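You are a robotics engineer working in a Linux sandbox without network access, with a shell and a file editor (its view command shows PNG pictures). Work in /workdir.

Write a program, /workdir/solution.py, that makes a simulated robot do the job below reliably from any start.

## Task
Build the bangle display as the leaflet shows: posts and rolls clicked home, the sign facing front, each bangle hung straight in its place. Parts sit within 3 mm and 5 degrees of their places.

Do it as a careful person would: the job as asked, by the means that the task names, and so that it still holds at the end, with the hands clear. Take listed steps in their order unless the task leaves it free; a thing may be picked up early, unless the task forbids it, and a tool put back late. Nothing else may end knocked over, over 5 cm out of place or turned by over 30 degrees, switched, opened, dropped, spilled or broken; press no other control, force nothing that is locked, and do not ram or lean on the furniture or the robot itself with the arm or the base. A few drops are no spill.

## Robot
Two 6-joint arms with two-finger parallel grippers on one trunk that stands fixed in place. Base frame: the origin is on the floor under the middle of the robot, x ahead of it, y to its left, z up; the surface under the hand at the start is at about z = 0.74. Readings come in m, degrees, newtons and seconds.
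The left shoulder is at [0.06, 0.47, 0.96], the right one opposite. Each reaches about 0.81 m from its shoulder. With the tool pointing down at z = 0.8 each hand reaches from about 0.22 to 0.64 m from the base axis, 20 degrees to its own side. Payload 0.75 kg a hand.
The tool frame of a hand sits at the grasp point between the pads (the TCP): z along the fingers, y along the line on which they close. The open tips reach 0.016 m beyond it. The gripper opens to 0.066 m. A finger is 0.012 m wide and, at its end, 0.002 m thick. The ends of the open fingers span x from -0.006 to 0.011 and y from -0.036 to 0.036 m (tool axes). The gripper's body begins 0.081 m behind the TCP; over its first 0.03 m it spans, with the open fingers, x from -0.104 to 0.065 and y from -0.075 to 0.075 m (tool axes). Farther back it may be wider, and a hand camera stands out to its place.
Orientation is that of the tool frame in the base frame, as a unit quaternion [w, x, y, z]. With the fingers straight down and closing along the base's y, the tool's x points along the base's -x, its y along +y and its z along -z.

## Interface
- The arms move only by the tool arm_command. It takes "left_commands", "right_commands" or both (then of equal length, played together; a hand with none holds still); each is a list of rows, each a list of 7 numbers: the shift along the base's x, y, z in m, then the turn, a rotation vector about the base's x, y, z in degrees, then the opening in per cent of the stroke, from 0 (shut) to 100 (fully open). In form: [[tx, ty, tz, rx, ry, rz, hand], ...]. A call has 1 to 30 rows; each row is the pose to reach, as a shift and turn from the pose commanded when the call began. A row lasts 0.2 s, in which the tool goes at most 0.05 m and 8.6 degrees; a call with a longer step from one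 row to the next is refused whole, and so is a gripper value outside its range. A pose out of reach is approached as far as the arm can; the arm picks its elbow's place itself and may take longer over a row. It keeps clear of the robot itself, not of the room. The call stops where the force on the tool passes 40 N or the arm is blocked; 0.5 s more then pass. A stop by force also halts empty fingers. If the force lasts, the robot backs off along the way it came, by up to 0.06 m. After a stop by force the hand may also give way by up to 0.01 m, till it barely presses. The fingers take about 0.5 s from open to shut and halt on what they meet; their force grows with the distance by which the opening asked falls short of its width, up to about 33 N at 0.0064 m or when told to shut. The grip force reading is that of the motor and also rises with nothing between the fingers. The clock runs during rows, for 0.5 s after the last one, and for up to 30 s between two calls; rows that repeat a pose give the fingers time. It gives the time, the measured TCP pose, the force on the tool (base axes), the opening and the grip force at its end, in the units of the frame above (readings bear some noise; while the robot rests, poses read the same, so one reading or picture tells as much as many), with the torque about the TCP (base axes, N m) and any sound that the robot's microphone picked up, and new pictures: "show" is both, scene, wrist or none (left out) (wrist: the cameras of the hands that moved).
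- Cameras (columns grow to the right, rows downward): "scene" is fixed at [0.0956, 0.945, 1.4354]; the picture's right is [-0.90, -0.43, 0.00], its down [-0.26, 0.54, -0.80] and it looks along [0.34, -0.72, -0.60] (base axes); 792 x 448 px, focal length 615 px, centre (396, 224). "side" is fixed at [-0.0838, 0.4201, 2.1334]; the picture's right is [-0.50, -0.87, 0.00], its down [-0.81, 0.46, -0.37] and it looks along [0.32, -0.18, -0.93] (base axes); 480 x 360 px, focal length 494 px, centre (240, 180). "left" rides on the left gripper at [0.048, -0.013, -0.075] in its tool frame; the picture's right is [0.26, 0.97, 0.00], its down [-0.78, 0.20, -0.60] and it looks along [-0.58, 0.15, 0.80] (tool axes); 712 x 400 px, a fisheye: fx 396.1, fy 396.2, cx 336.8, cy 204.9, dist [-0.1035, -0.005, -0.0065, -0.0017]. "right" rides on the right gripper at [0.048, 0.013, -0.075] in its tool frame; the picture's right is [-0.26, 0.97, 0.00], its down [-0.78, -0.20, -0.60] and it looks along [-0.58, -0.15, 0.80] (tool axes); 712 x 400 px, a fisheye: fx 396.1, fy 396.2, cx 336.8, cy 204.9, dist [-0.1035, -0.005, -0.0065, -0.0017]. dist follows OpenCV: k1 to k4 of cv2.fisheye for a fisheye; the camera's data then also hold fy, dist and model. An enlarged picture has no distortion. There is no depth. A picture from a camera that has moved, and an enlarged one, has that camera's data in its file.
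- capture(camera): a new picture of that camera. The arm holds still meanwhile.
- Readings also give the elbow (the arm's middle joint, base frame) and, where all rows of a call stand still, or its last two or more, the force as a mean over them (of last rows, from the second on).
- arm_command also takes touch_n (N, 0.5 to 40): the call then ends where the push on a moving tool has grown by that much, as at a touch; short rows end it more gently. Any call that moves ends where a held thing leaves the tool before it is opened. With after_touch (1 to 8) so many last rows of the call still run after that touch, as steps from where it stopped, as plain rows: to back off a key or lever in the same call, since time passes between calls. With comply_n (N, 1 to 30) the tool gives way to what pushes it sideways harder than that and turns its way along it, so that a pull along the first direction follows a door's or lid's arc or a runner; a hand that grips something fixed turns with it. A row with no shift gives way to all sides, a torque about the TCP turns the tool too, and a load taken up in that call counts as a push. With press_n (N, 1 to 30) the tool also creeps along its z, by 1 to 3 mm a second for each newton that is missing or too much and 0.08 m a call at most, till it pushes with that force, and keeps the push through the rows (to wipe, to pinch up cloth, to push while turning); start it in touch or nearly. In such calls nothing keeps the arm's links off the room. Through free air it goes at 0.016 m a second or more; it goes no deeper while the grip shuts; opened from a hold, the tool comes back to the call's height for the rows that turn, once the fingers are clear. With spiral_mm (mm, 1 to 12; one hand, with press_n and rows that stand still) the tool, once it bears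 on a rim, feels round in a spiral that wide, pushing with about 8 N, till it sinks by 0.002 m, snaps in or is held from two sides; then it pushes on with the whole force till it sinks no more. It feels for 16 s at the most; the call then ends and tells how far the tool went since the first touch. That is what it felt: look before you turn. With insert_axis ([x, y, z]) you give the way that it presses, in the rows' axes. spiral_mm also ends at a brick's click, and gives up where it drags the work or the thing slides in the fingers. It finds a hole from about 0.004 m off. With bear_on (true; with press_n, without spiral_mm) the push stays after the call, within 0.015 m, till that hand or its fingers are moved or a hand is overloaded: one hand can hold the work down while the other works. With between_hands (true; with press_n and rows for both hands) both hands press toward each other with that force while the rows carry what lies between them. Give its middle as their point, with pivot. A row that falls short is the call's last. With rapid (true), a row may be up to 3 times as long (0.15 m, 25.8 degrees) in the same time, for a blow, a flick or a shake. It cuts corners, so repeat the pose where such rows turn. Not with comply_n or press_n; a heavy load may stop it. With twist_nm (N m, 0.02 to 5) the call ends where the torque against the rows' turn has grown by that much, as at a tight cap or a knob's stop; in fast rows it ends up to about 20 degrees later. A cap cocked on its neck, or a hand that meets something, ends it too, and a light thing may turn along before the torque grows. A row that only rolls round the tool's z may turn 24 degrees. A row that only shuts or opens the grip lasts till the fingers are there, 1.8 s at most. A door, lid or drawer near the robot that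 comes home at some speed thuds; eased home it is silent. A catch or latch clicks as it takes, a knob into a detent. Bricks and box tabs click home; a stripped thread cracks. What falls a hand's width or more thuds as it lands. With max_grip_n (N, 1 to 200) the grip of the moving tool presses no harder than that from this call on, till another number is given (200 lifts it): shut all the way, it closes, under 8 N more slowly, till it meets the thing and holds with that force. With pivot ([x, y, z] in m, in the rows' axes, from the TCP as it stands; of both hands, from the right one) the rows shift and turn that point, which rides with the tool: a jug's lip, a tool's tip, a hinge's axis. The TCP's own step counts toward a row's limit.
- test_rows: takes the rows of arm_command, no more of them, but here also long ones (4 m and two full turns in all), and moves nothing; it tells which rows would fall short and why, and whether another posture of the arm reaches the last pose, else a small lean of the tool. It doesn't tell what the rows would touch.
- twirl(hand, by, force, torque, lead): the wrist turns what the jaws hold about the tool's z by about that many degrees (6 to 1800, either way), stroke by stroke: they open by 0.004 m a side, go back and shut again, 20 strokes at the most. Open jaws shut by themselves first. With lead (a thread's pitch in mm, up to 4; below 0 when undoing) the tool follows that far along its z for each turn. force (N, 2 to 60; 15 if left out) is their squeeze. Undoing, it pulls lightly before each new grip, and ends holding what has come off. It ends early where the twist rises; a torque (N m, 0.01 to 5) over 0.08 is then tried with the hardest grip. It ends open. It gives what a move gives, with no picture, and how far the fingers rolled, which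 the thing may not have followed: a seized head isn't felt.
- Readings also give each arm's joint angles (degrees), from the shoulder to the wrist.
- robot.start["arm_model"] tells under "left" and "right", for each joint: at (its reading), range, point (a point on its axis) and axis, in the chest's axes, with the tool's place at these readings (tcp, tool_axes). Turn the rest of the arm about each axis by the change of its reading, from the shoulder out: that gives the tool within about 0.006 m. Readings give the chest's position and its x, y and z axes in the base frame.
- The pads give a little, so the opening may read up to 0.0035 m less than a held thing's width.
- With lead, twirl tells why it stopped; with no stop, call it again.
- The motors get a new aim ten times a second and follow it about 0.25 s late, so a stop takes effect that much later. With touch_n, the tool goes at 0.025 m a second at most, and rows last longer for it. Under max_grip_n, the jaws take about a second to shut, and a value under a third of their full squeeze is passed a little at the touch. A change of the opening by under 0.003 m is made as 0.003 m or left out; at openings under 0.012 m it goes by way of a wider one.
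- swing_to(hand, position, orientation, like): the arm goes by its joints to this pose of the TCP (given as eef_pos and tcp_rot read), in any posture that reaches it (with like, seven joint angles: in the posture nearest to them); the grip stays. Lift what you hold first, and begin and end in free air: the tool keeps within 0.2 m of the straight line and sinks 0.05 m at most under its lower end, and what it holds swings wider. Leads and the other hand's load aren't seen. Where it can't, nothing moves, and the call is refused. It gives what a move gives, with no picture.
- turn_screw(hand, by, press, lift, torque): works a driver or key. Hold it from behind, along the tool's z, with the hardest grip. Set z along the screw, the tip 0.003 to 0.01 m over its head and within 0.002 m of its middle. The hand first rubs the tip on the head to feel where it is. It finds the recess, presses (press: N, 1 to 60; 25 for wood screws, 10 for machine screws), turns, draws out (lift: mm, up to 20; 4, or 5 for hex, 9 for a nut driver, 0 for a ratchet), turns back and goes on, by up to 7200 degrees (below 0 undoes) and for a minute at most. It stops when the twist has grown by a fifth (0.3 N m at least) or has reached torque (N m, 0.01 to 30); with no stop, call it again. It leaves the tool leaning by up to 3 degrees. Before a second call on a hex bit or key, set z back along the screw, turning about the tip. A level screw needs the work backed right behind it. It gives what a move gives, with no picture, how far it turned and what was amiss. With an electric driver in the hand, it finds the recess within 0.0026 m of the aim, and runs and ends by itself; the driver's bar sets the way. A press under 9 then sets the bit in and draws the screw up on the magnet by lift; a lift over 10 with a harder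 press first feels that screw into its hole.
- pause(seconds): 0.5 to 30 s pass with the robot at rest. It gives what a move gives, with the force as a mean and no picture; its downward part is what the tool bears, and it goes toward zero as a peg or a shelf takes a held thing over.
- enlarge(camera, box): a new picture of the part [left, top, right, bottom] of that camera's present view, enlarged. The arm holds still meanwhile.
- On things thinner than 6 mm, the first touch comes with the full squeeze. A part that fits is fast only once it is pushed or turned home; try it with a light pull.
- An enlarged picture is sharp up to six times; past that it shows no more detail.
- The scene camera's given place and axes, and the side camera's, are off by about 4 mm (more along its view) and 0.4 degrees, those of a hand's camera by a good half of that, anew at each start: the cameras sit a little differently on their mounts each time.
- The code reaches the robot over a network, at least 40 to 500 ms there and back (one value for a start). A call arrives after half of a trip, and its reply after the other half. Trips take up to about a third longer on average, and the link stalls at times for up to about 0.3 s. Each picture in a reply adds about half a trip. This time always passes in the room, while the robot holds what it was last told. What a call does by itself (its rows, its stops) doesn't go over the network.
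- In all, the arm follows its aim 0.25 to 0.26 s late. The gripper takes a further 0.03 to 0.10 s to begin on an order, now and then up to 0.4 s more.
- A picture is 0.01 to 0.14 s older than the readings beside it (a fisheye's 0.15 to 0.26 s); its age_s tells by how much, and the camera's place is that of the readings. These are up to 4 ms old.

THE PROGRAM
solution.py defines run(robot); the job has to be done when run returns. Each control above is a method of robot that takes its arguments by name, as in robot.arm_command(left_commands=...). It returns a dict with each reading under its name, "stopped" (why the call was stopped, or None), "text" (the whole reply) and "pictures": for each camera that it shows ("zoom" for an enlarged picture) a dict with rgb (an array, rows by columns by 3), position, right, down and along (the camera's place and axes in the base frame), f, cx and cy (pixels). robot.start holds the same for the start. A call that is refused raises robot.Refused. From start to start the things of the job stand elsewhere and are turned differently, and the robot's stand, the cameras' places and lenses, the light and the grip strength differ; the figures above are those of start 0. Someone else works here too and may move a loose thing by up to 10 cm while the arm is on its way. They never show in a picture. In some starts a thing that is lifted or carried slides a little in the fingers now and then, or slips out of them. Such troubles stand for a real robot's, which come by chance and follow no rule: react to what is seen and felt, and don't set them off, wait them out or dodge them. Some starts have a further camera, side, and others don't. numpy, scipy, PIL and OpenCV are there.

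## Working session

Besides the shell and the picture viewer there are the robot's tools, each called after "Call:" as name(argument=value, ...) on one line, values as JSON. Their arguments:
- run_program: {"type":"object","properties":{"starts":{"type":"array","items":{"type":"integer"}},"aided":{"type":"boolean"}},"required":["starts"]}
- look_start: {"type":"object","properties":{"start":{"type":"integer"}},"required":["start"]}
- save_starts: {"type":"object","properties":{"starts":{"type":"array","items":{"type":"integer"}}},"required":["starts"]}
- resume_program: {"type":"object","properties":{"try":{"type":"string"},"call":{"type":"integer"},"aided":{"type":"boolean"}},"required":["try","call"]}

Start 0 reads:
time_s: 0.0
left_eef_pos: [0.3306, 0.2566, 1.0505]
left_tcp_rot: [-0.008, 0.001, 1.0, 0.006]
left_contact_force: [-0.3, -0.2, 0.1]
left_ft_torque: [0.0, 0.01, -0.05]
left_width: 0.066
left_grip_force: 0.1
left_joint angles: [38.3, -2.0, 0.0, 94.3, 0.0, 88.9, 38.1]
left_elbow: [0.0981, 0.44, 1.2618]
right_eef_pos: [0.2818, -0.0611, 1.0509]
right_tcp_rot: [-0.005, -0.003, 1.0, -0.009]
right_contact_force: [0.4, 0.1, -0.4]
right_ft_torque: [-0.01, -0.03, -0.02]
right_width: 0.066
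right_grip_force: 0.1
right_joint angles: [61.5, 22.9, 0.0, 59.9, 0.1, 98.4, 61.1]
right_elbow: [0.1419, -0.3191, 1.2129]
chest position: [0.0001, 0.0, 0.96]
chest axes: [[1.0, 0.0, 0.0], [0.0, 1.0, 0.0], [0.0, 0.0, 1.0]]
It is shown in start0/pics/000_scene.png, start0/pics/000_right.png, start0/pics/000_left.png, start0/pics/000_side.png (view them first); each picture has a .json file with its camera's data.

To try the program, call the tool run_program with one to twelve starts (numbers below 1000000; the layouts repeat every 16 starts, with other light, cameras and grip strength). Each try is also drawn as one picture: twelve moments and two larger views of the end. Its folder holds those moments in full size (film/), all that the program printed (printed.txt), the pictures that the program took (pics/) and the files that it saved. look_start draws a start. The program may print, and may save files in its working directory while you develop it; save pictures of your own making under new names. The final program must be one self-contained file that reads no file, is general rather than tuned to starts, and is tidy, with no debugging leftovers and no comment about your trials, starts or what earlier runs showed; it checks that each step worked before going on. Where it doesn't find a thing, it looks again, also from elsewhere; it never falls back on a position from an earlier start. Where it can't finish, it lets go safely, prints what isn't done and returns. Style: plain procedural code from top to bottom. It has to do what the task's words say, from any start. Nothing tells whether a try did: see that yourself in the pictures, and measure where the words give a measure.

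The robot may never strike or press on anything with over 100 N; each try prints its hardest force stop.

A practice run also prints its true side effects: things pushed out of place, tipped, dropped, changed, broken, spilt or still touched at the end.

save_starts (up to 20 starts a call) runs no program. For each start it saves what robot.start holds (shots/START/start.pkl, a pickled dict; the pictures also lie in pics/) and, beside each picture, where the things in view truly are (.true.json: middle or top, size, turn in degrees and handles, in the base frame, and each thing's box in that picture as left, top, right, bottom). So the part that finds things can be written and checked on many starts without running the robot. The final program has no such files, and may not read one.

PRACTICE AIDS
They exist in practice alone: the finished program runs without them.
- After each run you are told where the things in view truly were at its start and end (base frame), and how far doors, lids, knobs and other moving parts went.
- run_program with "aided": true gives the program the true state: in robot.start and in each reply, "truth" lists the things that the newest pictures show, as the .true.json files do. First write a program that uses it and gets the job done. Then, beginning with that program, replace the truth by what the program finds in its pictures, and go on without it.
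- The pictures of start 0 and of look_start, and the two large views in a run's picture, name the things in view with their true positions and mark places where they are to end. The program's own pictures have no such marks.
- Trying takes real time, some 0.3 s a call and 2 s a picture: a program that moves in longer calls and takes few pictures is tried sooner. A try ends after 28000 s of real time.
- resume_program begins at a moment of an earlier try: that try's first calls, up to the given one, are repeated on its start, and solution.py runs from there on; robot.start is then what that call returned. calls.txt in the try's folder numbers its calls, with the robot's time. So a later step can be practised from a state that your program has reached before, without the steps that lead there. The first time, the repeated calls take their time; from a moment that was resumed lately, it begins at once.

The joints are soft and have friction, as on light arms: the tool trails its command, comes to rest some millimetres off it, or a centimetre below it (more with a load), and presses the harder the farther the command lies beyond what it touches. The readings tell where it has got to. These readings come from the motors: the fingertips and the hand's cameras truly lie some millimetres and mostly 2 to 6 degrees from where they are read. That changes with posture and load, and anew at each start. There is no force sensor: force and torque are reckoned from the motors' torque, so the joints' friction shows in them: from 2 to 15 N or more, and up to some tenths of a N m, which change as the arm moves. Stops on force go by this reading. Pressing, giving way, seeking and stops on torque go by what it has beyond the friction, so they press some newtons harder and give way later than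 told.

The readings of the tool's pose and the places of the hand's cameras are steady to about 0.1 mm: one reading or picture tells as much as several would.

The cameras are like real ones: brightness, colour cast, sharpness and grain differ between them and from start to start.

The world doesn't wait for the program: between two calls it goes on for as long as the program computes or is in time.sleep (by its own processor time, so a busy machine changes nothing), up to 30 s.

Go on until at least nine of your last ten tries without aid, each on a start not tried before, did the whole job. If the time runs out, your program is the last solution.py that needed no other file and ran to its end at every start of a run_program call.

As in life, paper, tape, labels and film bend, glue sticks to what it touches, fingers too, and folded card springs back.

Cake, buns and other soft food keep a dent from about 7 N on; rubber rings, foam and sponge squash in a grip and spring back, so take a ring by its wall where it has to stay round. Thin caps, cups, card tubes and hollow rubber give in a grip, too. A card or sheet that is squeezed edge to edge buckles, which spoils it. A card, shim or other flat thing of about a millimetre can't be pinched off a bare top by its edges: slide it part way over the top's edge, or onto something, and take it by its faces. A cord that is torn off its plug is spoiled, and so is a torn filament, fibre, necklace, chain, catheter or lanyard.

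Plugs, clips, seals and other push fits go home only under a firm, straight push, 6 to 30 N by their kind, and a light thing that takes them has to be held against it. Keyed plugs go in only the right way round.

```bash
cd /workdir; ls -laR . | head -50; cat start0/pics/*.json; nproc; free -g; python3 -c "import cv2, scipy, numpy, sys; print(cv2.__version__, scipy.__version__, numpy.__version__, sys.version)"
```

```text
.:
total 16
drwxr-xr-x  4 agent agent 4096 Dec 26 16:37 .
drwxr-xr-x 22 root  root  4096 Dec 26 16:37 ..
drwxr-xr-x  2 agent agent 4096 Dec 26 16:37 pics
drwxr-xr-x  3 agent agent 4096 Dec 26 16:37 start0

./pics:
total 8
drwxr-xr-x 2 agent agent 4096 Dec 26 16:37 .
drwxr-xr-x 4 agent agent 4096 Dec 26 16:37 ..

./start0:
total 12
drwxr-xr-x 3 agent agent 4096 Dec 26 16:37 .
drwxr-xr-x 4 agent agent 4096 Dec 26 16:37 ..
drwxr-xr-x 2 agent agent 4096 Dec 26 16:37 pics

./start0/pics:
total 1504
drwxr-xr-x 2 agent agent   4096 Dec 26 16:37 .
drwxr-xr-x 3 agent agent   4096 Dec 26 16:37 ..
-rw-r--r-- 1 agent agent    276 Jan  1  1970 000_left.json
-rw-r--r-- 1 agent agent 356374 Jan  1  1970 000_left.png
-rw-r--r-- 1 agent agent    278 Jan  1  1970 000_right.json
-rw-r--r-- 1 agent agent 345902 Jan  1  1970 000_right.png
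-rw-r--r-- 1 agent agent    197 Jan  1  1970 000_scene.json
-rw-r--r-- 1 agent agent 546206 Jan  1  1970 000_scene.png
-rw-r--r-- 1 agent agent    199 Jan  1  1970 000_side.json
-rw-r--r-- 1 agent agent 254401 Jan  1  1970 000_side.png
{"position": [0.2847, 0.2426, 1.1274], "right": [-0.2524, 0.9675, 0.0153], "down": [0.7855, 0.1957, 0.5871], "along": [0.5651, 0.1602, -0.8093], "f": 396.1, "cx": 336.8, "cy": 204.9, "fy": 396.2, "dist": [-0.1035, -0.005, -0.0065, -0.0017], "model": "fisheye", "age_s": 0.225}{"position": [0.2344, -0.0484, 1.126], "right": [0.2518, 0.9676, -0.0209], "down": [0.7827, -0.1909, 0.5924], "along": [0.5691, -0.1656, -0.8054], "f": 396.1, "cx": 336.8, "cy": 204.9, "fy": 396.2, "dist": [-0.1035, -0.005, -0.0065, -0.0017], "model": "fisheye", "age_s": 0.181}{"position": [0.0956, 0.945, 1.4354], "right": [-0.9041, -0.4273, 0.0], "down": [-0.2556, 0.5407, -0.8014], "along": [0.3425, -0.7246, -0.5981], "f": 615.4, "cx": 396.0, "cy": 224.0, "age_s": 0.04}{"position": [-0.0838, 0.4201, 2.1334], "right": [-0.4977, -0.8674, 0.0], "down": [-0.8059, 0.4624, -0.3698], "along": [0.3207, -0.184, -0.9291], "f": 494.5, "cx": 240.0, "cy": 180.0, "age_s": 0.041}2
               total        used        free      shared  buff/cache   available
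Mem:               3           0           3           0           0           3
Swap:              0           0           0
4.12.0 1.16.1 2.3.5 3.13.15 (main, Aug  5 2026, 12:25:43) [GCC 15.3.0]
```

View /workdir/start0/pics/000_scene.png

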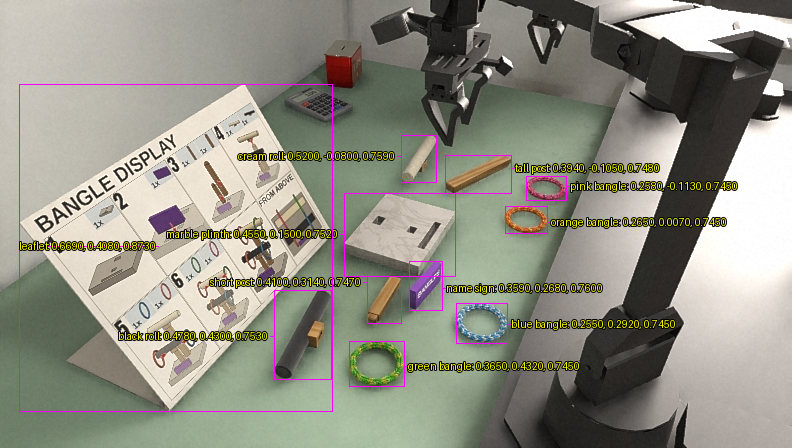

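View /workdir/start0/pics/000_right.png

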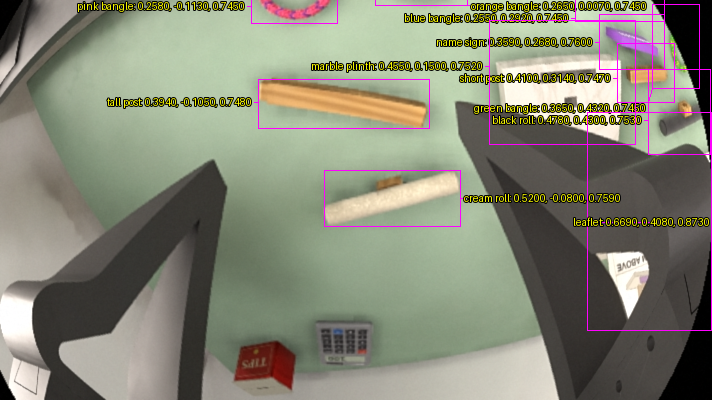

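View /workdir/start0/pics/000_left.png

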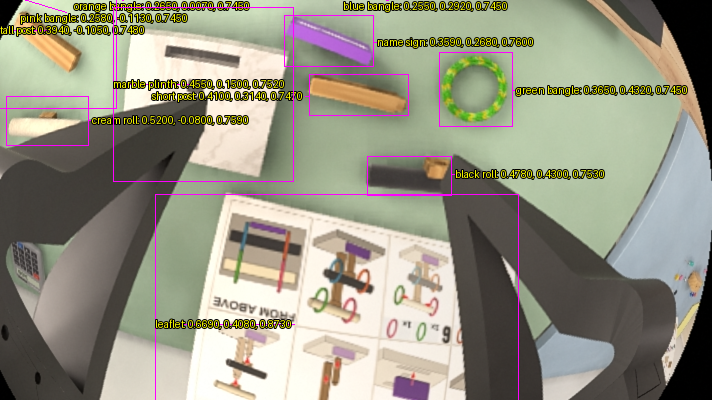

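View /workdir/start0/pics/000_side.png

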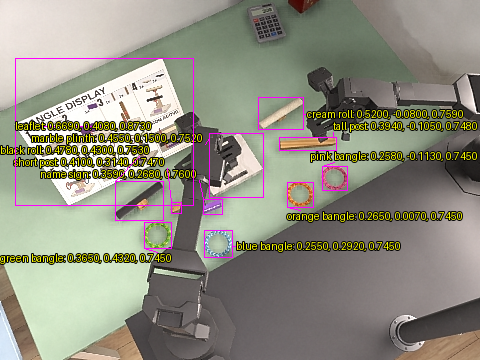

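Call:
save_starts(starts=[0,1,2,3,4,5,6,7,8,9,10,11,12,13,14,15])

```text
shots/0: start.pkl, pics/000_scene.true.json, pics/000_right.true.json, pics/000_left.true.json, pics/000_side.true.json
shots/1: start.pkl, pics/000_scene.true.json, pics/000_right.true.json, pics/000_left.true.json, pics/000_side.true.json
shots/2: start.pkl, pics/000_scene.true.json, pics/000_right.true.json, pics/000_left.true.json, pics/000_side.true.json
shots/3: start.pkl, pics/000_scene.true.json, pics/000_right.true.json, pics/000_left.true.json, pics/000_side.true.json
shots/4: start.pkl, pics/000_scene.true.json, pics/000_right.true.json, pics/000_left.true.json, pics/000_side.true.json
shots/5: start.pkl, pics/000_scene.true.json, pics/000_right.true.json, pics/000_left.true.json, pics/000_side.true.json
shots/6: start.pkl, pics/000_scene.true.json, pics/000_right.true.json, pics/000_left.true.json, pics/000_side.true.json
shots/7: start.pkl, pics/000_scene.true.json, pics/000_right.true.json, pics/000_left.true.json, pics/000_side.true.json
shots/8: start.pkl, pics/000_scene.true.json, pics/000_right.true.json, pics/000_left.true.json, pics/000_side.true.json
shots/9: start.pkl, pics/000_scene.true.json, pics/000_right.true.json, pics/000_left.true.json, pics/000_side.true.json
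shots/10: start.pkl, pics/000_scene.true.json, pics/000_right.true.json, pics/000_left.true.json, pics/000_side.true.json
shots/11: start.pkl, pics/000_scene.true.json, pics/000_right.true.json, pics/000_left.true.json, pics/000_side.true.json
shots/12: start.pkl, pics/000_scene.true.json, pics/000_right.true.json, pics/000_left.true.json, pics/000_side.true.json
shots/13: start.pkl, pics/000_scene.true.json, pics/000_right.true.json, pics/000_left.true.json, pics/000_side.true.json
shots/14: start.pkl, pics/000_scene.true.json, pics/000_right.true.json, pics/000_left.true.json, pics/000_side.true.json
shots/15: start.pkl, pics/000_scene.true.json, pics/000_right.true.json, pics/000_left.true.json, pics/000_side.true.json
```

```bash
cd /workdir; ls shots/0 shots/0/pics; cat shots/0/pics/000_scene.true.json; echo; python3 -c "
import pickle
d=pickle.load(open('shots/0/start.pkl','rb'))
for k,v in d.items():
    if k=='pictures':
        for c,p in v.items(): print(c,{a:(b if a!='rgb' else b.shape) for a,b in p.items()})
    else: print(k,':',v)
"
```

```text
shots/0:
pics
start.pkl

shots/0/pics:
000_left.json
000_left.png
000_left.true.json
000_right.json
000_right.png
000_right.true.json
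000_scene.json
000_scene.png
000_scene.true.json
000_side.json
000_side.png
000_side.true.json
{"time_s": 0.0, "things": [{"name": "orange bangle", "centre": [0.265, 0.007, 0.745], "size": [0.078, 0.078, 0.01], "yaw": 99.0, "tilt": 0, "foot_top_z": [0.74, 0.75], "box": [505, 206, 547, 233]}, {"name": "blue bangle", "centre": [0.255, 0.292, 0.745], "size": [0.078, 0.078, 0.01], "yaw": -97.0, "tilt": 0, "foot_top_z": [0.74, 0.75], "box": [456, 303, 507, 343]}, {"name": "pink bangle", "centre": [0.258, -0.113, 0.745], "size": [0.078, 0.078, 0.01], "yaw": -111.0, "tilt": 0, "foot_top_z": [0.74, 0.75], "box": [526, 176, 566, 200]}, {"name": "green bangle", "centre": [0.365, 0.432, 0.745], "size": [0.078, 0.078, 0.01], "yaw": -5.0, "tilt": 0, "foot_top_z": [0.74, 0.75], "box": [349, 341, 404, 386]}, {"name": "name sign", "centre": [0.359, 0.268, 0.76], "size": [0.08, 0.012, 0.04], "yaw": -97.0, "tilt": 0, "foot_top_z": [0.74, 0.78], "box": [409, 261, 442, 310]}, {"name": "short post", "centre": [0.41, 0.314, 0.747], "size": [0.018, 0.014, 0.1], "yaw": -178.0, "tilt": 90, "foot_top_z": [0.74, 0.754], "box": [367, 276, 401, 323]}, {"name": "black roll", "centre": [0.478, 0.43, 0.753], "size": [0.16, 0.026, 0.038], "yaw": 100.0, "tilt": 88, "foot_top_z": [0.739, 0.766], "box": [274, 290, 331, 379]}, {"name": "tall post", "centre": [0.394, -0.105, 0.748], "size": [0.024, 0.016, 0.175], "yaw": -25.0, "tilt": 90, "foot_top_z": [0.74, 0.756], "box": [445, 155, 511, 193]}, {"name": "cream roll", "centre": [0.52, -0.08, 0.759], "size": [0.16, 0.026, 0.038], "yaw": -85.0, "tilt": 0, "foot_top_z": [0.74, 0.778], "box": [401, 135, 436, 182]}, {"name": "marble plinth", "centre": [0.455, 0.15, 0.752], "size": [0.17, 0.14, 0.024], "yaw": -90.0, "tilt": 0, "foot_top_z": [0.74, 0.764], "box":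 [344, 193, 455, 276]}, {"name": "leaflet", "centre": [0.669, 0.408, 0.873], "size": [0.42, 0.193, 0.265], "yaw": -91.0, "tilt": 0, "foot_top_z": [0.74, 1.005], "box": [19, 84, 332, 411]}]}
stopped : None
text : time_s: 0.0
left_eef_pos: [0.3306, 0.2566, 1.0505]
left_tcp_rot: [-0.008, 0.001, 1.0, 0.006]
left_contact_force: [-0.3, -0.2, 0.1]
left_ft_torque: [0.0, 0.01, -0.05]
left_width: 0.066
left_grip_force: 0.1
left_joint angles: [38.3, -2.0, 0.0, 94.3, 0.0, 88.9, 38.1]
left_elbow: [0.0981, 0.44, 1.2618]
right_eef_pos: [0.2818, -0.0611, 1.0509]
right_tcp_rot: [-0.005, -0.003, 1.0, -0.009]
right_contact_force: [0.4, 0.1, -0.4]
right_ft_torque: [-0.01, -0.03, -0.02]
right_width: 0.066
right_grip_force: 0.1
right_joint angles: [61.5, 22.9, 0.0, 59.9, 0.1, 98.4, 61.1]
right_elbow: [0.1419, -0.3191, 1.2129]
chest position: [0.0001, 0.0, 0.96]
chest axes: [[1.0, 0.0, 0.0], [0.0, 1.0, 0.0], [0.0, 0.0, 1.0]]
time_s : 0.0
left_eef_pos : [0.3306, 0.2566, 1.0505]
left_tcp_rot : [-0.008, 0.001, 1.0, 0.006]
left_contact_force : [-0.3, -0.2, 0.1]
left_ft_torque : [0.0, 0.01, -0.05]
left_width : 0.066
left_grip_force : 0.1
left_joint angles : [38.3, -2.0, 0.0, 94.3, 0.0, 88.9, 38.1]
left_elbow : [0.0981, 0.44, 1.2618]
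right_eef_pos : [0.2818, -0.0611, 1.0509]
right_tcp_rot : [-0.005, -0.003, 1.0, -0.009]
right_contact_force : [0.4, 0.1, -0.4]
right_ft_torque : [-0.01, -0.03, -0.02]
right_width : 0.066
right_grip_force : 0.1
right_joint angles : [61.5, 22.9, 0.0, 59.9, 0.1, 98.4, 61.1]
right_elbow : [0.1419, -0.3191, 1.2129]
chest position : [0.0001, 0.0, 0.96]
chest axes : [[1.0, 0.0, 0.0], [0.0, 1.0, 0.0], [0.0, 0.0, 1.0]]
scene {'position': array([0.0956, 0.945 , 1.4354]), 'right': array([-0.9041, -0.4273,  0.    ]), 'down': array([-0.2556,  0.5407, -0.8014]), 'along': array([ 0.3425, -0.7246, -0.5981]), 'f': 615.4, 'cx': 396.0, 'cy': 224.0, 'age_s': 0.04, 'rgb': (448, 792, 3)}
right {'position': array([ 0.2344, -0.0484,  1.126 ]), 'right': array([ 0.2518,  0.9676, -0.0209]), 'down': array([ 0.7827, -0.1909,  0.5924]), 'along': array([ 0.5691, -0.1656, -0.8054]), 'f': 396.1, 'cx': 336.8, 'cy': 204.9, 'fy': 396.2, 'dist': array([-0.1035, -0.005 , -0.0065, -0.0017]), 'model': 'fisheye', 'age_s': 0.181, 'rgb': (400, 712, 3)}
left {'position': array([0.2847, 0.2426, 1.1274]), 'right': array([-0.2524,  0.9675,  0.0153]), 'down': array([0.7855, 0.1957, 0.5871]), 'along': array([ 0.5651,  0.1602, -0.8093]), 'f': 396.1, 'cx': 336.8, 'cy': 204.9, 'fy': 396.2, 'dist': array([-0.1035, -0.005 , -0.0065, -0.0017]), 'model': 'fisheye', 'age_s': 0.225, 'rgb': (400, 712, 3)}
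side {'position': array([-0.0838,  0.4201,  2.1334]), 'right': array([-0.4977, -0.8674,  0.    ]), 'down': array([-0.8059,  0.4624, -0.3698]), 'along': array([ 0.3207, -0.184 , -0.9291]), 'f': 494.5, 'cx': 240.0, 'cy': 180.0, 'age_s': 0.041, 'rgb': (360, 480, 3)}
arm_model : {'left': {'at': [38.26, -2.01, 0.0, 94.26, 0.01, 88.93, 38.09], 'range': [[-175.0, 175.0], [-104.0, 70.0], [0.0, 0.0], [2.0, 178.0], [-175.0, 175.0], [-105.0, 126.0], [-175.0, 175.0]], 'point': [[0.06, 0.47, -0.048], [0.06, 0.47, 0.0], [0.06, 0.47, 0.0], [0.0984, 0.4397, 0.3019], [0.2554, 0.3159, 0.2941], [0.3338, 0.254, 0.2901], [0.3321, 0.2554, 0.1854]], 'axis': [[0.0, 0.0, -1.0], [0.6193, 0.7852, 0.0], [0.0, 0.0, 0.0], [0.6193, 0.7852, 0.0], [-0.7846, 0.6188, 0.0392], [0.6193, 0.7852, -0.0002], [0.0163, -0.0126, 0.9998]], 'slides': [False, False, False, False, False, False, False], 'tcp': [0.3306, 0.2566, 0.0904], 'tool_axes': [[-0.9999, 0.002, 0.0155], [0.0022, 0.9999, 0.0126], [-0.0155, 0.0126, -0.9998]]}, 'right': {'at': [61.5, 22.92, 0.0, 59.93, 0.07, 98.36, 61.13], 'range': [[-175.0, 175.0], [-104.0, 70.0], [0.0, 0.0], [2.0, 178.0], [-175.0, 175.0], [-105.0, 126.0], [-175.0, 175.0]], 'point': [[0.06, -0.47, -0.0481], [0.06, -0.47, 0.0], [0.06, -0.47, 0.0], [0.1419, -0.3191, 0.2531], [0.2366, -0.1447, 0.278], [0.284, -0.0575, 0.2905], [0.2828, -0.0594, 0.1858]], 'axis': [[0.0, 0.0, 1.0], [-0.8788, 0.4772, 0.0], [0.0, 0.0, 0.0], [-0.8788, 0.4772, 0.0], [0.4735, 0.872, 0.1245], [-0.8789, 0.477, 0.0013], [-0.0112, -0.0179, -0.9998]], 'slides': [False, False, False, False, False, False, False], 'tcp': [0.2818, -0.0611, 0.0908], 'tool_axes': [[-0.9999, -0.0057, 0.0105], [-0.0058, 0.9998, -0.0179], [-0.0104, -0.0179, -0.9998]]}}
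```

```bash
cd /workdir; python3 -c "
import json,pickle,os
import numpy as np
from PIL import Image
for s in range(16):
    d=pickle.load(open(f'shots/{s}/start.pkl','rb'))
    print('== start',s, list(d['pictures']), d['left_eef_pos'], d['right_eef_pos'], d['chest position'], d['pictures']['scene']['position'], d['pictures']['scene']['rgb'].shape,d['pictures']['scene']['f'])
    th={}
    for c in ['scene','side','left','right']:
        for t in json.load(open(f'shots/{s}/pics/000_{c}.true.json'))['things']: th[t['name']]=t
    for n in sorted(th):
        t=th[n]; print('   ',n,t['centre'],t['size'],t['yaw'],t['tilt'],t['foot_top_z'])
for k in range(4):
    ims=[np.array(Image.open(f'shots/{s}/pics/000_scene.png').convert('RGB')) for s in range(4*k,4*k+4)]
    Image.fromarray(np.vstack([np.hstack(ims[:2]),np.hstack(ims[2:])])).save(f'/tmp/m{k}.png')
"
```

```text
== start 0 ['scene', 'right', 'left', 'side'] [0.3306, 0.2566, 1.0505] [0.2818, -0.0611, 1.0509] [0.0001, 0.0, 0.96] [0.0956 0.945  1.4354] (448, 792, 3) 615.4
    black roll [0.478, 0.43, 0.753] [0.16, 0.026, 0.038] 100.0 88 [0.739, 0.766]
    blue bangle [0.255, 0.292, 0.745] [0.078, 0.078, 0.01] -97.0 0 [0.74, 0.75]
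    cream roll [0.52, -0.08, 0.759] [0.16, 0.026, 0.038] -85.0 0 [0.74, 0.778]
    green bangle [0.365, 0.432, 0.745] [0.078, 0.078, 0.01] -5.0 0 [0.74, 0.75]
    leaflet [0.669, 0.408, 0.873] [0.42, 0.193, 0.265] -91.0 0 [0.74, 1.005]
    marble plinth [0.455, 0.15, 0.752] [0.17, 0.14, 0.024] -90.0 0 [0.74, 0.764]
    name sign [0.359, 0.268, 0.76] [0.08, 0.012, 0.04] -97.0 0 [0.74, 0.78]
    orange bangle [0.265, 0.007, 0.745] [0.078, 0.078, 0.01] 99.0 0 [0.74, 0.75]
    pink bangle [0.258, -0.113, 0.745] [0.078, 0.078, 0.01] -111.0 0 [0.74, 0.75]
    short post [0.41, 0.314, 0.747] [0.018, 0.014, 0.1] -178.0 90 [0.74, 0.754]
    tall post [0.394, -0.105, 0.748] [0.024, 0.016, 0.175] -25.0 90 [0.74, 0.756]
== start 1 ['scene', 'right', 'left', 'side'] [0.3833, 0.1647, 0.9788] [0.3137, -0.1638, 1.0334] [-0.0001, -0.0001, 0.9601] [-0.5471  0.614   2.2219] (448, 792, 3) 615.4
    black roll [0.579, 0.266, 0.753] [0.16, 0.026, 0.038] 58.0 88 [0.739, 0.766]
    blue bangle [0.306, 0.202, 0.745] [0.078, 0.078, 0.01] 17.0 0 [0.74, 0.75]
    cream roll [0.612, -0.147, 0.759] [0.16, 0.026, 0.038] -84.0 0 [0.74, 0.778]
    green bangle [0.342, 0.374, 0.745] [0.078, 0.078, 0.01] -115.0 0 [0.74, 0.75]
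    marble plinth [0.505, 0.05, 0.752] [0.17, 0.14, 0.024] -90.0 0 [0.74, 0.764]
    name sign [0.315, 0.077, 0.76] [0.08, 0.012, 0.04] 74.0 0 [0.74, 0.78]
    orange bangle [0.293, -0.127, 0.745] [0.078, 0.078, 0.01] -86.0 0 [0.74, 0.75]
    pink bangle [0.32, -0.276, 0.745] [0.078, 0.078, 0.01] -110.0 0 [0.74, 0.75]
    short post [0.427, 0.206, 0.747] [0.018, 0.014, 0.1] 155.0 90 [0.74, 0.754]
    tall post [0.447, -0.179, 0.748] [0.024, 0.016, 0.175] -27.0 90 [0.74, 0.756]
== start 2 ['scene', 'right', 'left', 'side'] [0.3394, 0.0973, 1.037] [0.4266, -0.2951, 0.9875] [-0.0, -0.0, 0.96] [0.5899 0.7398 1.4864] (448, 792, 3) 536.3
    black roll [0.644, 0.195, 0.753] [0.16, 0.026, 0.038] -104.0 88 [0.739, 0.766]
    blue bangle [0.407, 0.114, 0.745] [0.078, 0.078, 0.01] -147.0 0 [0.74, 0.75]
    cream roll [0.608, -0.194, 0.759] [0.16, 0.026, 0.038] -68.0 0 [0.74, 0.778]
    green bangle [0.371, 0.26, 0.745] [0.078, 0.078, 0.01] -82.0 0 [0.74, 0.75]
    marble plinth [0.555, 0.0, 0.752] [0.17, 0.14, 0.024] -90.0 0 [0.74, 0.764]
    name sign [0.41, -0.001, 0.76] [0.08, 0.012, 0.04] -89.0 0 [0.74, 0.78]
    orange bangle [0.389, -0.129, 0.745] [0.078, 0.078, 0.01] -79.0 0 [0.74, 0.75]
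    pink bangle [0.389, -0.278, 0.745] [0.078, 0.078, 0.01] -94.0 0 [0.74, 0.75]
    short post [0.515, 0.238, 0.747] [0.018, 0.014, 0.1] 171.0 90 [0.74, 0.754]
    tall post [0.479, -0.266, 0.748] [0.024, 0.016, 0.175] 1.0 90 [0.74, 0.756]
== start 3 ['scene', 'right', 'left', 'side'] [0.3488, 0.051, 0.9909] [0.3611, -0.2097, 1.0216] [0.0, -0.0001, 0.96] [0.152  0.8193 1.4207] (448, 792, 3) 615.4
    black roll [0.477, 0.217, 0.759] [0.16, 0.026, 0.038] -119.0 0 [0.74, 0.778]
    blue bangle [0.26, 0.15, 0.745] [0.078, 0.078, 0.01] -94.0 0 [0.74, 0.75]
    cream roll [0.545, -0.193, 0.759] [0.16, 0.026, 0.038] -77.0 0 [0.74, 0.778]
    green bangle [0.396, 0.38, 0.745] [0.078, 0.078, 0.01] -167.0 0 [0.74, 0.75]
    marble plinth [0.455, 0.0, 0.752] [0.17, 0.14, 0.024] -90.0 0 [0.74, 0.764]
    name sign [0.314, 0.007, 0.76] [0.08, 0.012, 0.04] -28.0 0 [0.74, 0.78]
    orange bangle [0.299, -0.16, 0.745] [0.078, 0.078, 0.01] -83.0 0 [0.74, 0.75]
    pink bangle [0.394, -0.364, 0.745] [0.078, 0.078, 0.01] -116.0 0 [0.74, 0.75]
    short post [0.388, 0.205, 0.747] [0.018, 0.014, 0.1] 179.0 90 [0.74, 0.754]
    tall post [0.481, -0.235, 0.748] [0.024, 0.016, 0.175] 0.0 90 [0.74, 0.756]
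== start 4 ['scene', 'right', 'left', 'side'] [0.2821, 0.066, 1.0409] [0.3932, -0.2267, 1.0285] [-0.0, -0.0, 0.9602] [0.2229 0.7873 1.4776] (448, 792, 3) 575.6
    black roll [0.536, 0.238, 0.759] [0.16, 0.026, 0.038] -100.0 0 [0.74, 0.778]
    blue bangle [0.306, 0.189, 0.745] [0.078, 0.078, 0.01] -103.0 0 [0.74, 0.75]
    cream roll [0.564, -0.182, 0.759] [0.16, 0.026, 0.038] -86.0 0 [0.74, 0.778]
    green bangle [0.319, 0.302, 0.745] [0.078, 0.078, 0.01] -108.0 0 [0.74, 0.75]
    marble plinth [0.505, 0.05, 0.752] [0.17, 0.14, 0.024] -90.0 0 [0.74, 0.764]
    name sign [0.34, 0.002, 0.76] [0.08, 0.012, 0.04] -97.0 0 [0.74, 0.78]
    orange bangle [0.356, -0.118, 0.745] [0.078, 0.078, 0.01] -97.0 0 [0.74, 0.75]
    pink bangle [0.346, -0.232, 0.745] [0.078, 0.078, 0.01] -150.0 0 [0.74, 0.75]
    short post [0.408, 0.127, 0.747] [0.018, 0.014, 0.1] 178.0 90 [0.74, 0.754]
    tall post [0.485, -0.214, 0.748] [0.024, 0.016, 0.175] 22.0 90 [0.74, 0.756]
== start 5 ['scene', 'right', 'left', 'side'] [0.3313, 0.123, 1.0226] [0.3131, -0.164, 1.0425] [0.0001, -0.0002, 0.9599] [ 0.7771 -0.4147  1.6009] (448, 792, 3) 540.7
    black roll [0.441, 0.279, 0.759] [0.16, 0.026, 0.038] -90.0 0 [0.74, 0.778]
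    blue bangle [0.277, 0.195, 0.745] [0.078, 0.078, 0.01] 133.0 0 [0.74, 0.75]
    cream roll [0.564, -0.139, 0.759] [0.16, 0.026, 0.038] -104.0 0 [0.74, 0.778]
    green bangle [0.356, 0.345, 0.745] [0.078, 0.078, 0.01] -69.0 0 [0.74, 0.75]
    leaflet [0.697, 0.309, 0.873] [0.42, 0.193, 0.265] -79.0 0 [0.74, 1.005]
    marble plinth [0.455, 0.05, 0.752] [0.17, 0.14, 0.024] -90.0 0 [0.74, 0.764]
    name sign [0.293, 0.099, 0.76] [0.08, 0.012, 0.04] 160.0 0 [0.74, 0.78]
    orange bangle [0.308, -0.033, 0.745] [0.078, 0.078, 0.01] 161.0 0 [0.74, 0.75]
    pink bangle [0.317, -0.301, 0.745] [0.078, 0.078, 0.01] -75.0 0 [0.74, 0.75]
    short post [0.512, 0.204, 0.747] [0.018, 0.014, 0.1] 148.0 90 [0.74, 0.754]
    tall post [0.425, -0.169, 0.748] [0.024, 0.016, 0.175] -16.0 90 [0.74, 0.756]
== start 6 ['scene', 'right', 'left', 'side'] [0.349, 0.0509, 1.0267] [0.4053, -0.2354, 1.025] [0.0, -0.0, 0.9598] [-0.3638 -0.419   1.4133] (448, 792, 3) 615.4
    black roll [0.529, 0.196, 0.759] [0.16, 0.026, 0.038] -92.0 0 [0.74, 0.778]
    blue bangle [0.304, 0.172, 0.745] [0.078, 0.078, 0.01] -67.0 0 [0.74, 0.75]
    cream roll [0.542, -0.245, 0.759] [0.16, 0.026, 0.038] -97.0 0 [0.74, 0.778]
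    green bangle [0.354, 0.32, 0.745] [0.078, 0.078, 0.01] -145.0 0 [0.74, 0.75]
    marble plinth [0.455, 0.0, 0.752] [0.17, 0.14, 0.024] -90.0 0 [0.74, 0.764]
    name sign [0.307, 0.006, 0.76] [0.08, 0.012, 0.04] 172.0 0 [0.74, 0.78]
    orange bangle [0.313, -0.138, 0.745] [0.078, 0.078, 0.01] -6.0 0 [0.74, 0.75]
    pink bangle [0.287, -0.27, 0.745] [0.078, 0.078, 0.01] -93.0 0 [0.74, 0.75]
    short post [0.454, 0.184, 0.747] [0.018, 0.014, 0.1] 151.0 90 [0.74, 0.754]
    tall post [0.456, -0.278, 0.748] [0.024, 0.016, 0.175] 18.0 90 [0.74, 0.756]
== start 7 ['scene', 'right', 'left', 'side'] [0.3291, 0.1291, 0.996] [0.4525, -0.308, 1.014] [0.0, -0.0001, 0.96] [0.1728 0.673  1.4705] (448, 792, 3) 516.6
    black roll [0.673, 0.172, 0.759] [0.16, 0.026, 0.038] -75.0 0 [0.74, 0.778]
    blue bangle [0.379, 0.166, 0.745] [0.078, 0.078, 0.01] -118.0 0 [0.74, 0.75]
    cream roll [0.668, -0.234, 0.759] [0.16, 0.026, 0.038] -105.0 0 [0.74, 0.778]
    green bangle [0.379, 0.286, 0.745] [0.078, 0.078, 0.01] -108.0 0 [0.74, 0.75]
    marble plinth [0.555, 0.0, 0.752] [0.17, 0.14, 0.024] -90.0 0 [0.74, 0.764]
    name sign [0.378, 0.045, 0.76] [0.08, 0.012, 0.04] 137.0 0 [0.74, 0.78]
    orange bangle [0.416, -0.141, 0.745] [0.078, 0.078, 0.01] -114.0 0 [0.74, 0.75]
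    pink bangle [0.415, -0.251, 0.745] [0.078, 0.078, 0.01] -175.0 0 [0.74, 0.75]
    short post [0.478, 0.216, 0.747] [0.018, 0.014, 0.1] 176.0 90 [0.74, 0.754]
    tall post [0.542, -0.247, 0.748] [0.024, 0.016, 0.175] 9.0 90 [0.74, 0.756]
== start 8 ['scene', 'right', 'left', 'side'] [0.2722, 0.0986, 1.0744] [0.3151, -0.1604, 1.0805] [0.0, -0.0002, 0.96] [ 0.1264 -0.6641  1.4269] (448, 792, 3) 615.4
    black roll [0.504, 0.25, 0.753] [0.16, 0.026, 0.038] -115.0 88 [0.739, 0.766]
    blue bangle [0.333, 0.158, 0.745] [0.078, 0.078, 0.01] -88.0 0 [0.74, 0.75]
    cream roll [0.583, -0.187, 0.759] [0.16, 0.026, 0.038] -93.0 0 [0.74, 0.778]
    green bangle [0.374, 0.328, 0.745] [0.078, 0.078, 0.01] 176.0 0 [0.74, 0.75]
    marble plinth [0.455, 0.0, 0.752] [0.17, 0.14, 0.024] -90.0 0 [0.74, 0.764]
    name sign [0.322, 0.077, 0.76] [0.08, 0.012, 0.04] -28.0 0 [0.74, 0.78]
    orange bangle [0.397, -0.23, 0.745] [0.078, 0.078, 0.01] -86.0 0 [0.74, 0.75]
    pink bangle [0.282, -0.171, 0.745] [0.078, 0.078, 0.01] -116.0 0 [0.74, 0.75]
    short post [0.408, 0.216, 0.747] [0.018, 0.014, 0.1] -178.0 90 [0.74, 0.754]
    tall post [0.511, -0.222, 0.748] [0.024, 0.016, 0.175] -8.0 90 [0.74, 0.756]
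== start 9 ['scene', 'right', 'left', 'side'] [0.2781, 0.0818, 1.0725] [0.3063, -0.176, 1.0599] [0.0001, 0.0, 0.9601] [-1.1801  1.0723  2.0203] (448, 792, 3) 615.4
    black roll [0.592, 0.255, 0.759] [0.16, 0.026, 0.038] -78.0 0 [0.74, 0.778]
    blue bangle [0.303, 0.245, 0.745] [0.078, 0.078, 0.01] -90.0 0 [0.74, 0.75]
    cream roll [0.63, -0.191, 0.759] [0.16, 0.026, 0.038] -55.0 0 [0.74, 0.778]
    green bangle [0.41, 0.417, 0.745] [0.078, 0.078, 0.01] 95.0 0 [0.74, 0.75]
    marble plinth [0.505, 0.05, 0.752] [0.17, 0.14, 0.024] -90.0 0 [0.74, 0.764]
    name sign [0.374, 0.039, 0.76] [0.08, 0.012, 0.04] 165.0 0 [0.74, 0.78]
    orange bangle [0.301, -0.055, 0.745] [0.078, 0.078, 0.01] 85.0 0 [0.74, 0.75]
    pink bangle [0.379, -0.166, 0.745] [0.078, 0.078, 0.01] -60.0 0 [0.74, 0.75]
    short post [0.422, 0.22, 0.747] [0.018, 0.014, 0.1] -169.0 90 [0.74, 0.754]
    tall post [0.481, -0.202, 0.748] [0.024, 0.016, 0.175] 11.0 90 [0.74, 0.756]
== start 10 ['scene', 'right', 'left', 'side'] [0.3439, 0.0777, 1.0082] [0.3516, -0.2253, 1.0474] [0.0001, -0.0001, 0.9601] [0.101  1.2644 1.5691] (448, 792, 3) 615.4
    black roll [0.477, 0.257, 0.759] [0.16, 0.026, 0.038] -97.0 0 [0.74, 0.778]
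    blue bangle [0.279, 0.151, 0.745] [0.078, 0.078, 0.01] 154.0 0 [0.74, 0.75]
    cream roll [0.564, -0.161, 0.759] [0.16, 0.026, 0.038] -116.0 0 [0.74, 0.778]
    green bangle [0.294, 0.272, 0.745] [0.078, 0.078, 0.01] -58.0 0 [0.74, 0.75]
    marble plinth [0.455, 0.05, 0.752] [0.17, 0.14, 0.024] -90.0 0 [0.74, 0.764]
    name sign [0.292, -0.018, 0.76] [0.08, 0.012, 0.04] -23.0 0 [0.74, 0.78]
    orange bangle [0.27, -0.102, 0.745] [0.078, 0.078, 0.01] -79.0 0 [0.74, 0.75]
    pink bangle [0.287, -0.268, 0.745] [0.078, 0.078, 0.01] -90.0 0 [0.74, 0.75]
    short post [0.392, 0.281, 0.747] [0.018, 0.014, 0.1] -174.0 90 [0.74, 0.754]
    tall post [0.414, -0.182, 0.748] [0.024, 0.016, 0.175] 33.0 90 [0.74, 0.756]
== start 11 ['scene', 'right', 'left', 'side'] [0.3264, 0.1352, 1.0084] [0.3261, -0.1341, 0.9843] [-0.0001, -0.0001, 0.9599] [0.4415 0.6441 1.6434] (448, 792, 3) 447.7
    black roll [0.712, 0.241, 0.759] [0.16, 0.026, 0.038] -104.0 0 [0.74, 0.778]
    blue bangle [0.43, 0.182, 0.745] [0.078, 0.078, 0.01] -93.0 0 [0.74, 0.75]
    cream roll [0.684, -0.151, 0.759] [0.16, 0.026, 0.038] -96.0 0 [0.74, 0.778]
    green bangle [0.482, 0.401, 0.745] [0.078, 0.078, 0.01] 156.0 0 [0.74, 0.75]
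    marble plinth [0.605, 0.05, 0.752] [0.17, 0.14, 0.024] -90.0 0 [0.74, 0.764]
    name sign [0.444, 0.083, 0.76] [0.08, 0.012, 0.04] -75.0 0 [0.74, 0.78]
    orange bangle [0.429, -0.092, 0.745] [0.078, 0.078, 0.01] 60.0 0 [0.74, 0.75]
    pink bangle [0.438, -0.24, 0.745] [0.078, 0.078, 0.01] -92.0 0 [0.74, 0.75]
    short post [0.537, 0.207, 0.747] [0.018, 0.014, 0.1] 165.0 90 [0.74, 0.754]
    tall post [0.523, -0.196, 0.748] [0.024, 0.016, 0.175] -6.0 90 [0.74, 0.756]
== start 12 ['scene', 'right', 'left', 'side'] [0.3299, 0.1264, 1.0217] [0.325, -0.1379, 0.99] [0.0, 0.0, 0.9601] [0.3272 0.7804 1.4676] (448, 792, 3) 513.8
    black roll [0.676, 0.301, 0.759] [0.16, 0.026, 0.038] -94.0 0 [0.74, 0.778]
    blue bangle [0.432, 0.201, 0.745] [0.078, 0.078, 0.01] -71.0 0 [0.74, 0.75]
    cream roll [0.633, -0.194, 0.759] [0.16, 0.026, 0.038] -122.0 0 [0.74, 0.778]
    green bangle [0.549, 0.4, 0.745] [0.078, 0.078, 0.01] 36.0 0 [0.74, 0.75]
    marble plinth [0.605, 0.05, 0.752] [0.17, 0.14, 0.024] -90.0 0 [0.74, 0.764]
    name sign [0.406, 0.004, 0.76] [0.08, 0.012, 0.04] 54.0 0 [0.74, 0.78]
    orange bangle [0.4, -0.119, 0.745] [0.078, 0.078, 0.01] -91.0 0 [0.74, 0.75]
    pink bangle [0.437, -0.234, 0.745] [0.078, 0.078, 0.01] -69.0 0 [0.74, 0.75]
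    short post [0.566, 0.267, 0.747] [0.018, 0.014, 0.1] -150.0 90 [0.74, 0.754]
    tall post [0.529, -0.204, 0.748] [0.024, 0.016, 0.175] 8.0 90 [0.74, 0.756]
== start 13 ['scene', 'right', 'left', 'side'] [0.383, 0.1653, 0.9546] [0.3906, -0.2109, 1.0027] [-0.0, 0.0, 0.9599] [0.3234 0.9044 1.5129] (448, 792, 3) 523.9
    black roll [0.521, 0.253, 0.753] [0.16, 0.026, 0.038] 110.0 88 [0.739, 0.766]
    blue bangle [0.308, 0.198, 0.745] [0.078, 0.078, 0.01] -104.0 0 [0.74, 0.75]
    cream roll [0.633, -0.11, 0.759] [0.16, 0.026, 0.038] -109.0 0 [0.74, 0.778]
    green bangle [0.42, 0.404, 0.745] [0.078, 0.078, 0.01] -110.0 0 [0.74, 0.75]
    leaflet [0.755, 0.383, 0.873] [0.42, 0.193, 0.265] -94.0 0 [0.74, 1.005]
    marble plinth [0.505, 0.05, 0.752] [0.17, 0.14, 0.024] -90.0 0 [0.74, 0.764]
    name sign [0.321, 0.087, 0.76] [0.08, 0.012, 0.04] 151.0 0 [0.74, 0.78]
    orange bangle [0.367, -0.129, 0.745] [0.078, 0.078, 0.01] -96.0 0 [0.74, 0.75]
    pink bangle [0.309, -0.25, 0.745] [0.078, 0.078, 0.01] -68.0 0 [0.74, 0.75]
    short post [0.436, 0.248, 0.747] [0.018, 0.014, 0.1] 169.0 90 [0.74, 0.754]
    tall post [0.482, -0.217, 0.748] [0.024, 0.016, 0.175] 4.0 90 [0.74, 0.756]
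== start 14 ['scene', 'right', 'left', 'side'] [0.3324, 0.1228, 1.0453] [0.3707, -0.2483, 1.0786] [0.0, -0.0001, 0.96] [0.6801 0.574  1.6571] (448, 792, 3) 390.6
    black roll [0.634, 0.23, 0.759] [0.16, 0.026, 0.038] -88.0 0 [0.74, 0.778]
    blue bangle [0.469, 0.167, 0.745] [0.078, 0.078, 0.01] 57.0 0 [0.74, 0.75]
    cream roll [0.616, -0.264, 0.753] [0.16, 0.026, 0.038] 110.0 88 [0.739, 0.766]
    green bangle [0.433, 0.341, 0.745] [0.078, 0.078, 0.01] -83.0 0 [0.74, 0.75]
    marble plinth [0.555, 0.0, 0.752] [0.17, 0.14, 0.024] -90.0 0 [0.74, 0.764]
    name sign [0.399, 0.052, 0.76] [0.08, 0.012, 0.04] -173.0 0 [0.74, 0.78]
    orange bangle [0.397, -0.158, 0.745] [0.078, 0.078, 0.01] -157.0 0 [0.74, 0.75]
    pink bangle [0.397, -0.287, 0.745] [0.078, 0.078, 0.01] -97.0 0 [0.74, 0.75]
    short post [0.558, 0.232, 0.747] [0.018, 0.014, 0.1] 175.0 90 [0.74, 0.754]
    tall post [0.491, -0.269, 0.748] [0.024, 0.016, 0.175] 1.0 90 [0.74, 0.756]
== start 15 ['scene', 'right', 'left', 'side'] [0.3356, 0.1083, 0.978] [0.3182, -0.1543, 1.0197] [-0.0001, 0.0, 0.96] [0.0462 0.8315 1.3667] (448, 792, 3) 526.4
    black roll [0.568, 0.243, 0.759] [0.16, 0.026, 0.038] -112.0 0 [0.74, 0.778]
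    blue bangle [0.312, 0.126, 0.745] [0.078, 0.078, 0.01] -107.0 0 [0.74, 0.75]
    cream roll [0.459, -0.172, 0.759] [0.16, 0.026, 0.038] -94.0 0 [0.74, 0.778]
    green bangle [0.372, 0.413, 0.745] [0.078, 0.078, 0.01] -37.0 0 [0.74, 0.75]
    marble plinth [0.455, 0.05, 0.752] [0.17, 0.14, 0.024] -90.0 0 [0.74, 0.764]
    name sign [0.262, 0.019, 0.76] [0.08, 0.012, 0.04] -93.0 0 [0.74, 0.78]
    orange bangle [0.272, -0.083, 0.745] [0.078, 0.078, 0.01] -100.0 0 [0.74, 0.75]
    pink bangle [0.278, -0.249, 0.745] [0.078, 0.078, 0.01] 154.0 0 [0.74, 0.75]
    short post [0.378, 0.242, 0.747] [0.018, 0.014, 0.1] -148.0 90 [0.74, 0.754]
    tall post [0.395, -0.183, 0.748] [0.024, 0.016, 0.175] 6.0 90 [0.74, 0.756]
```

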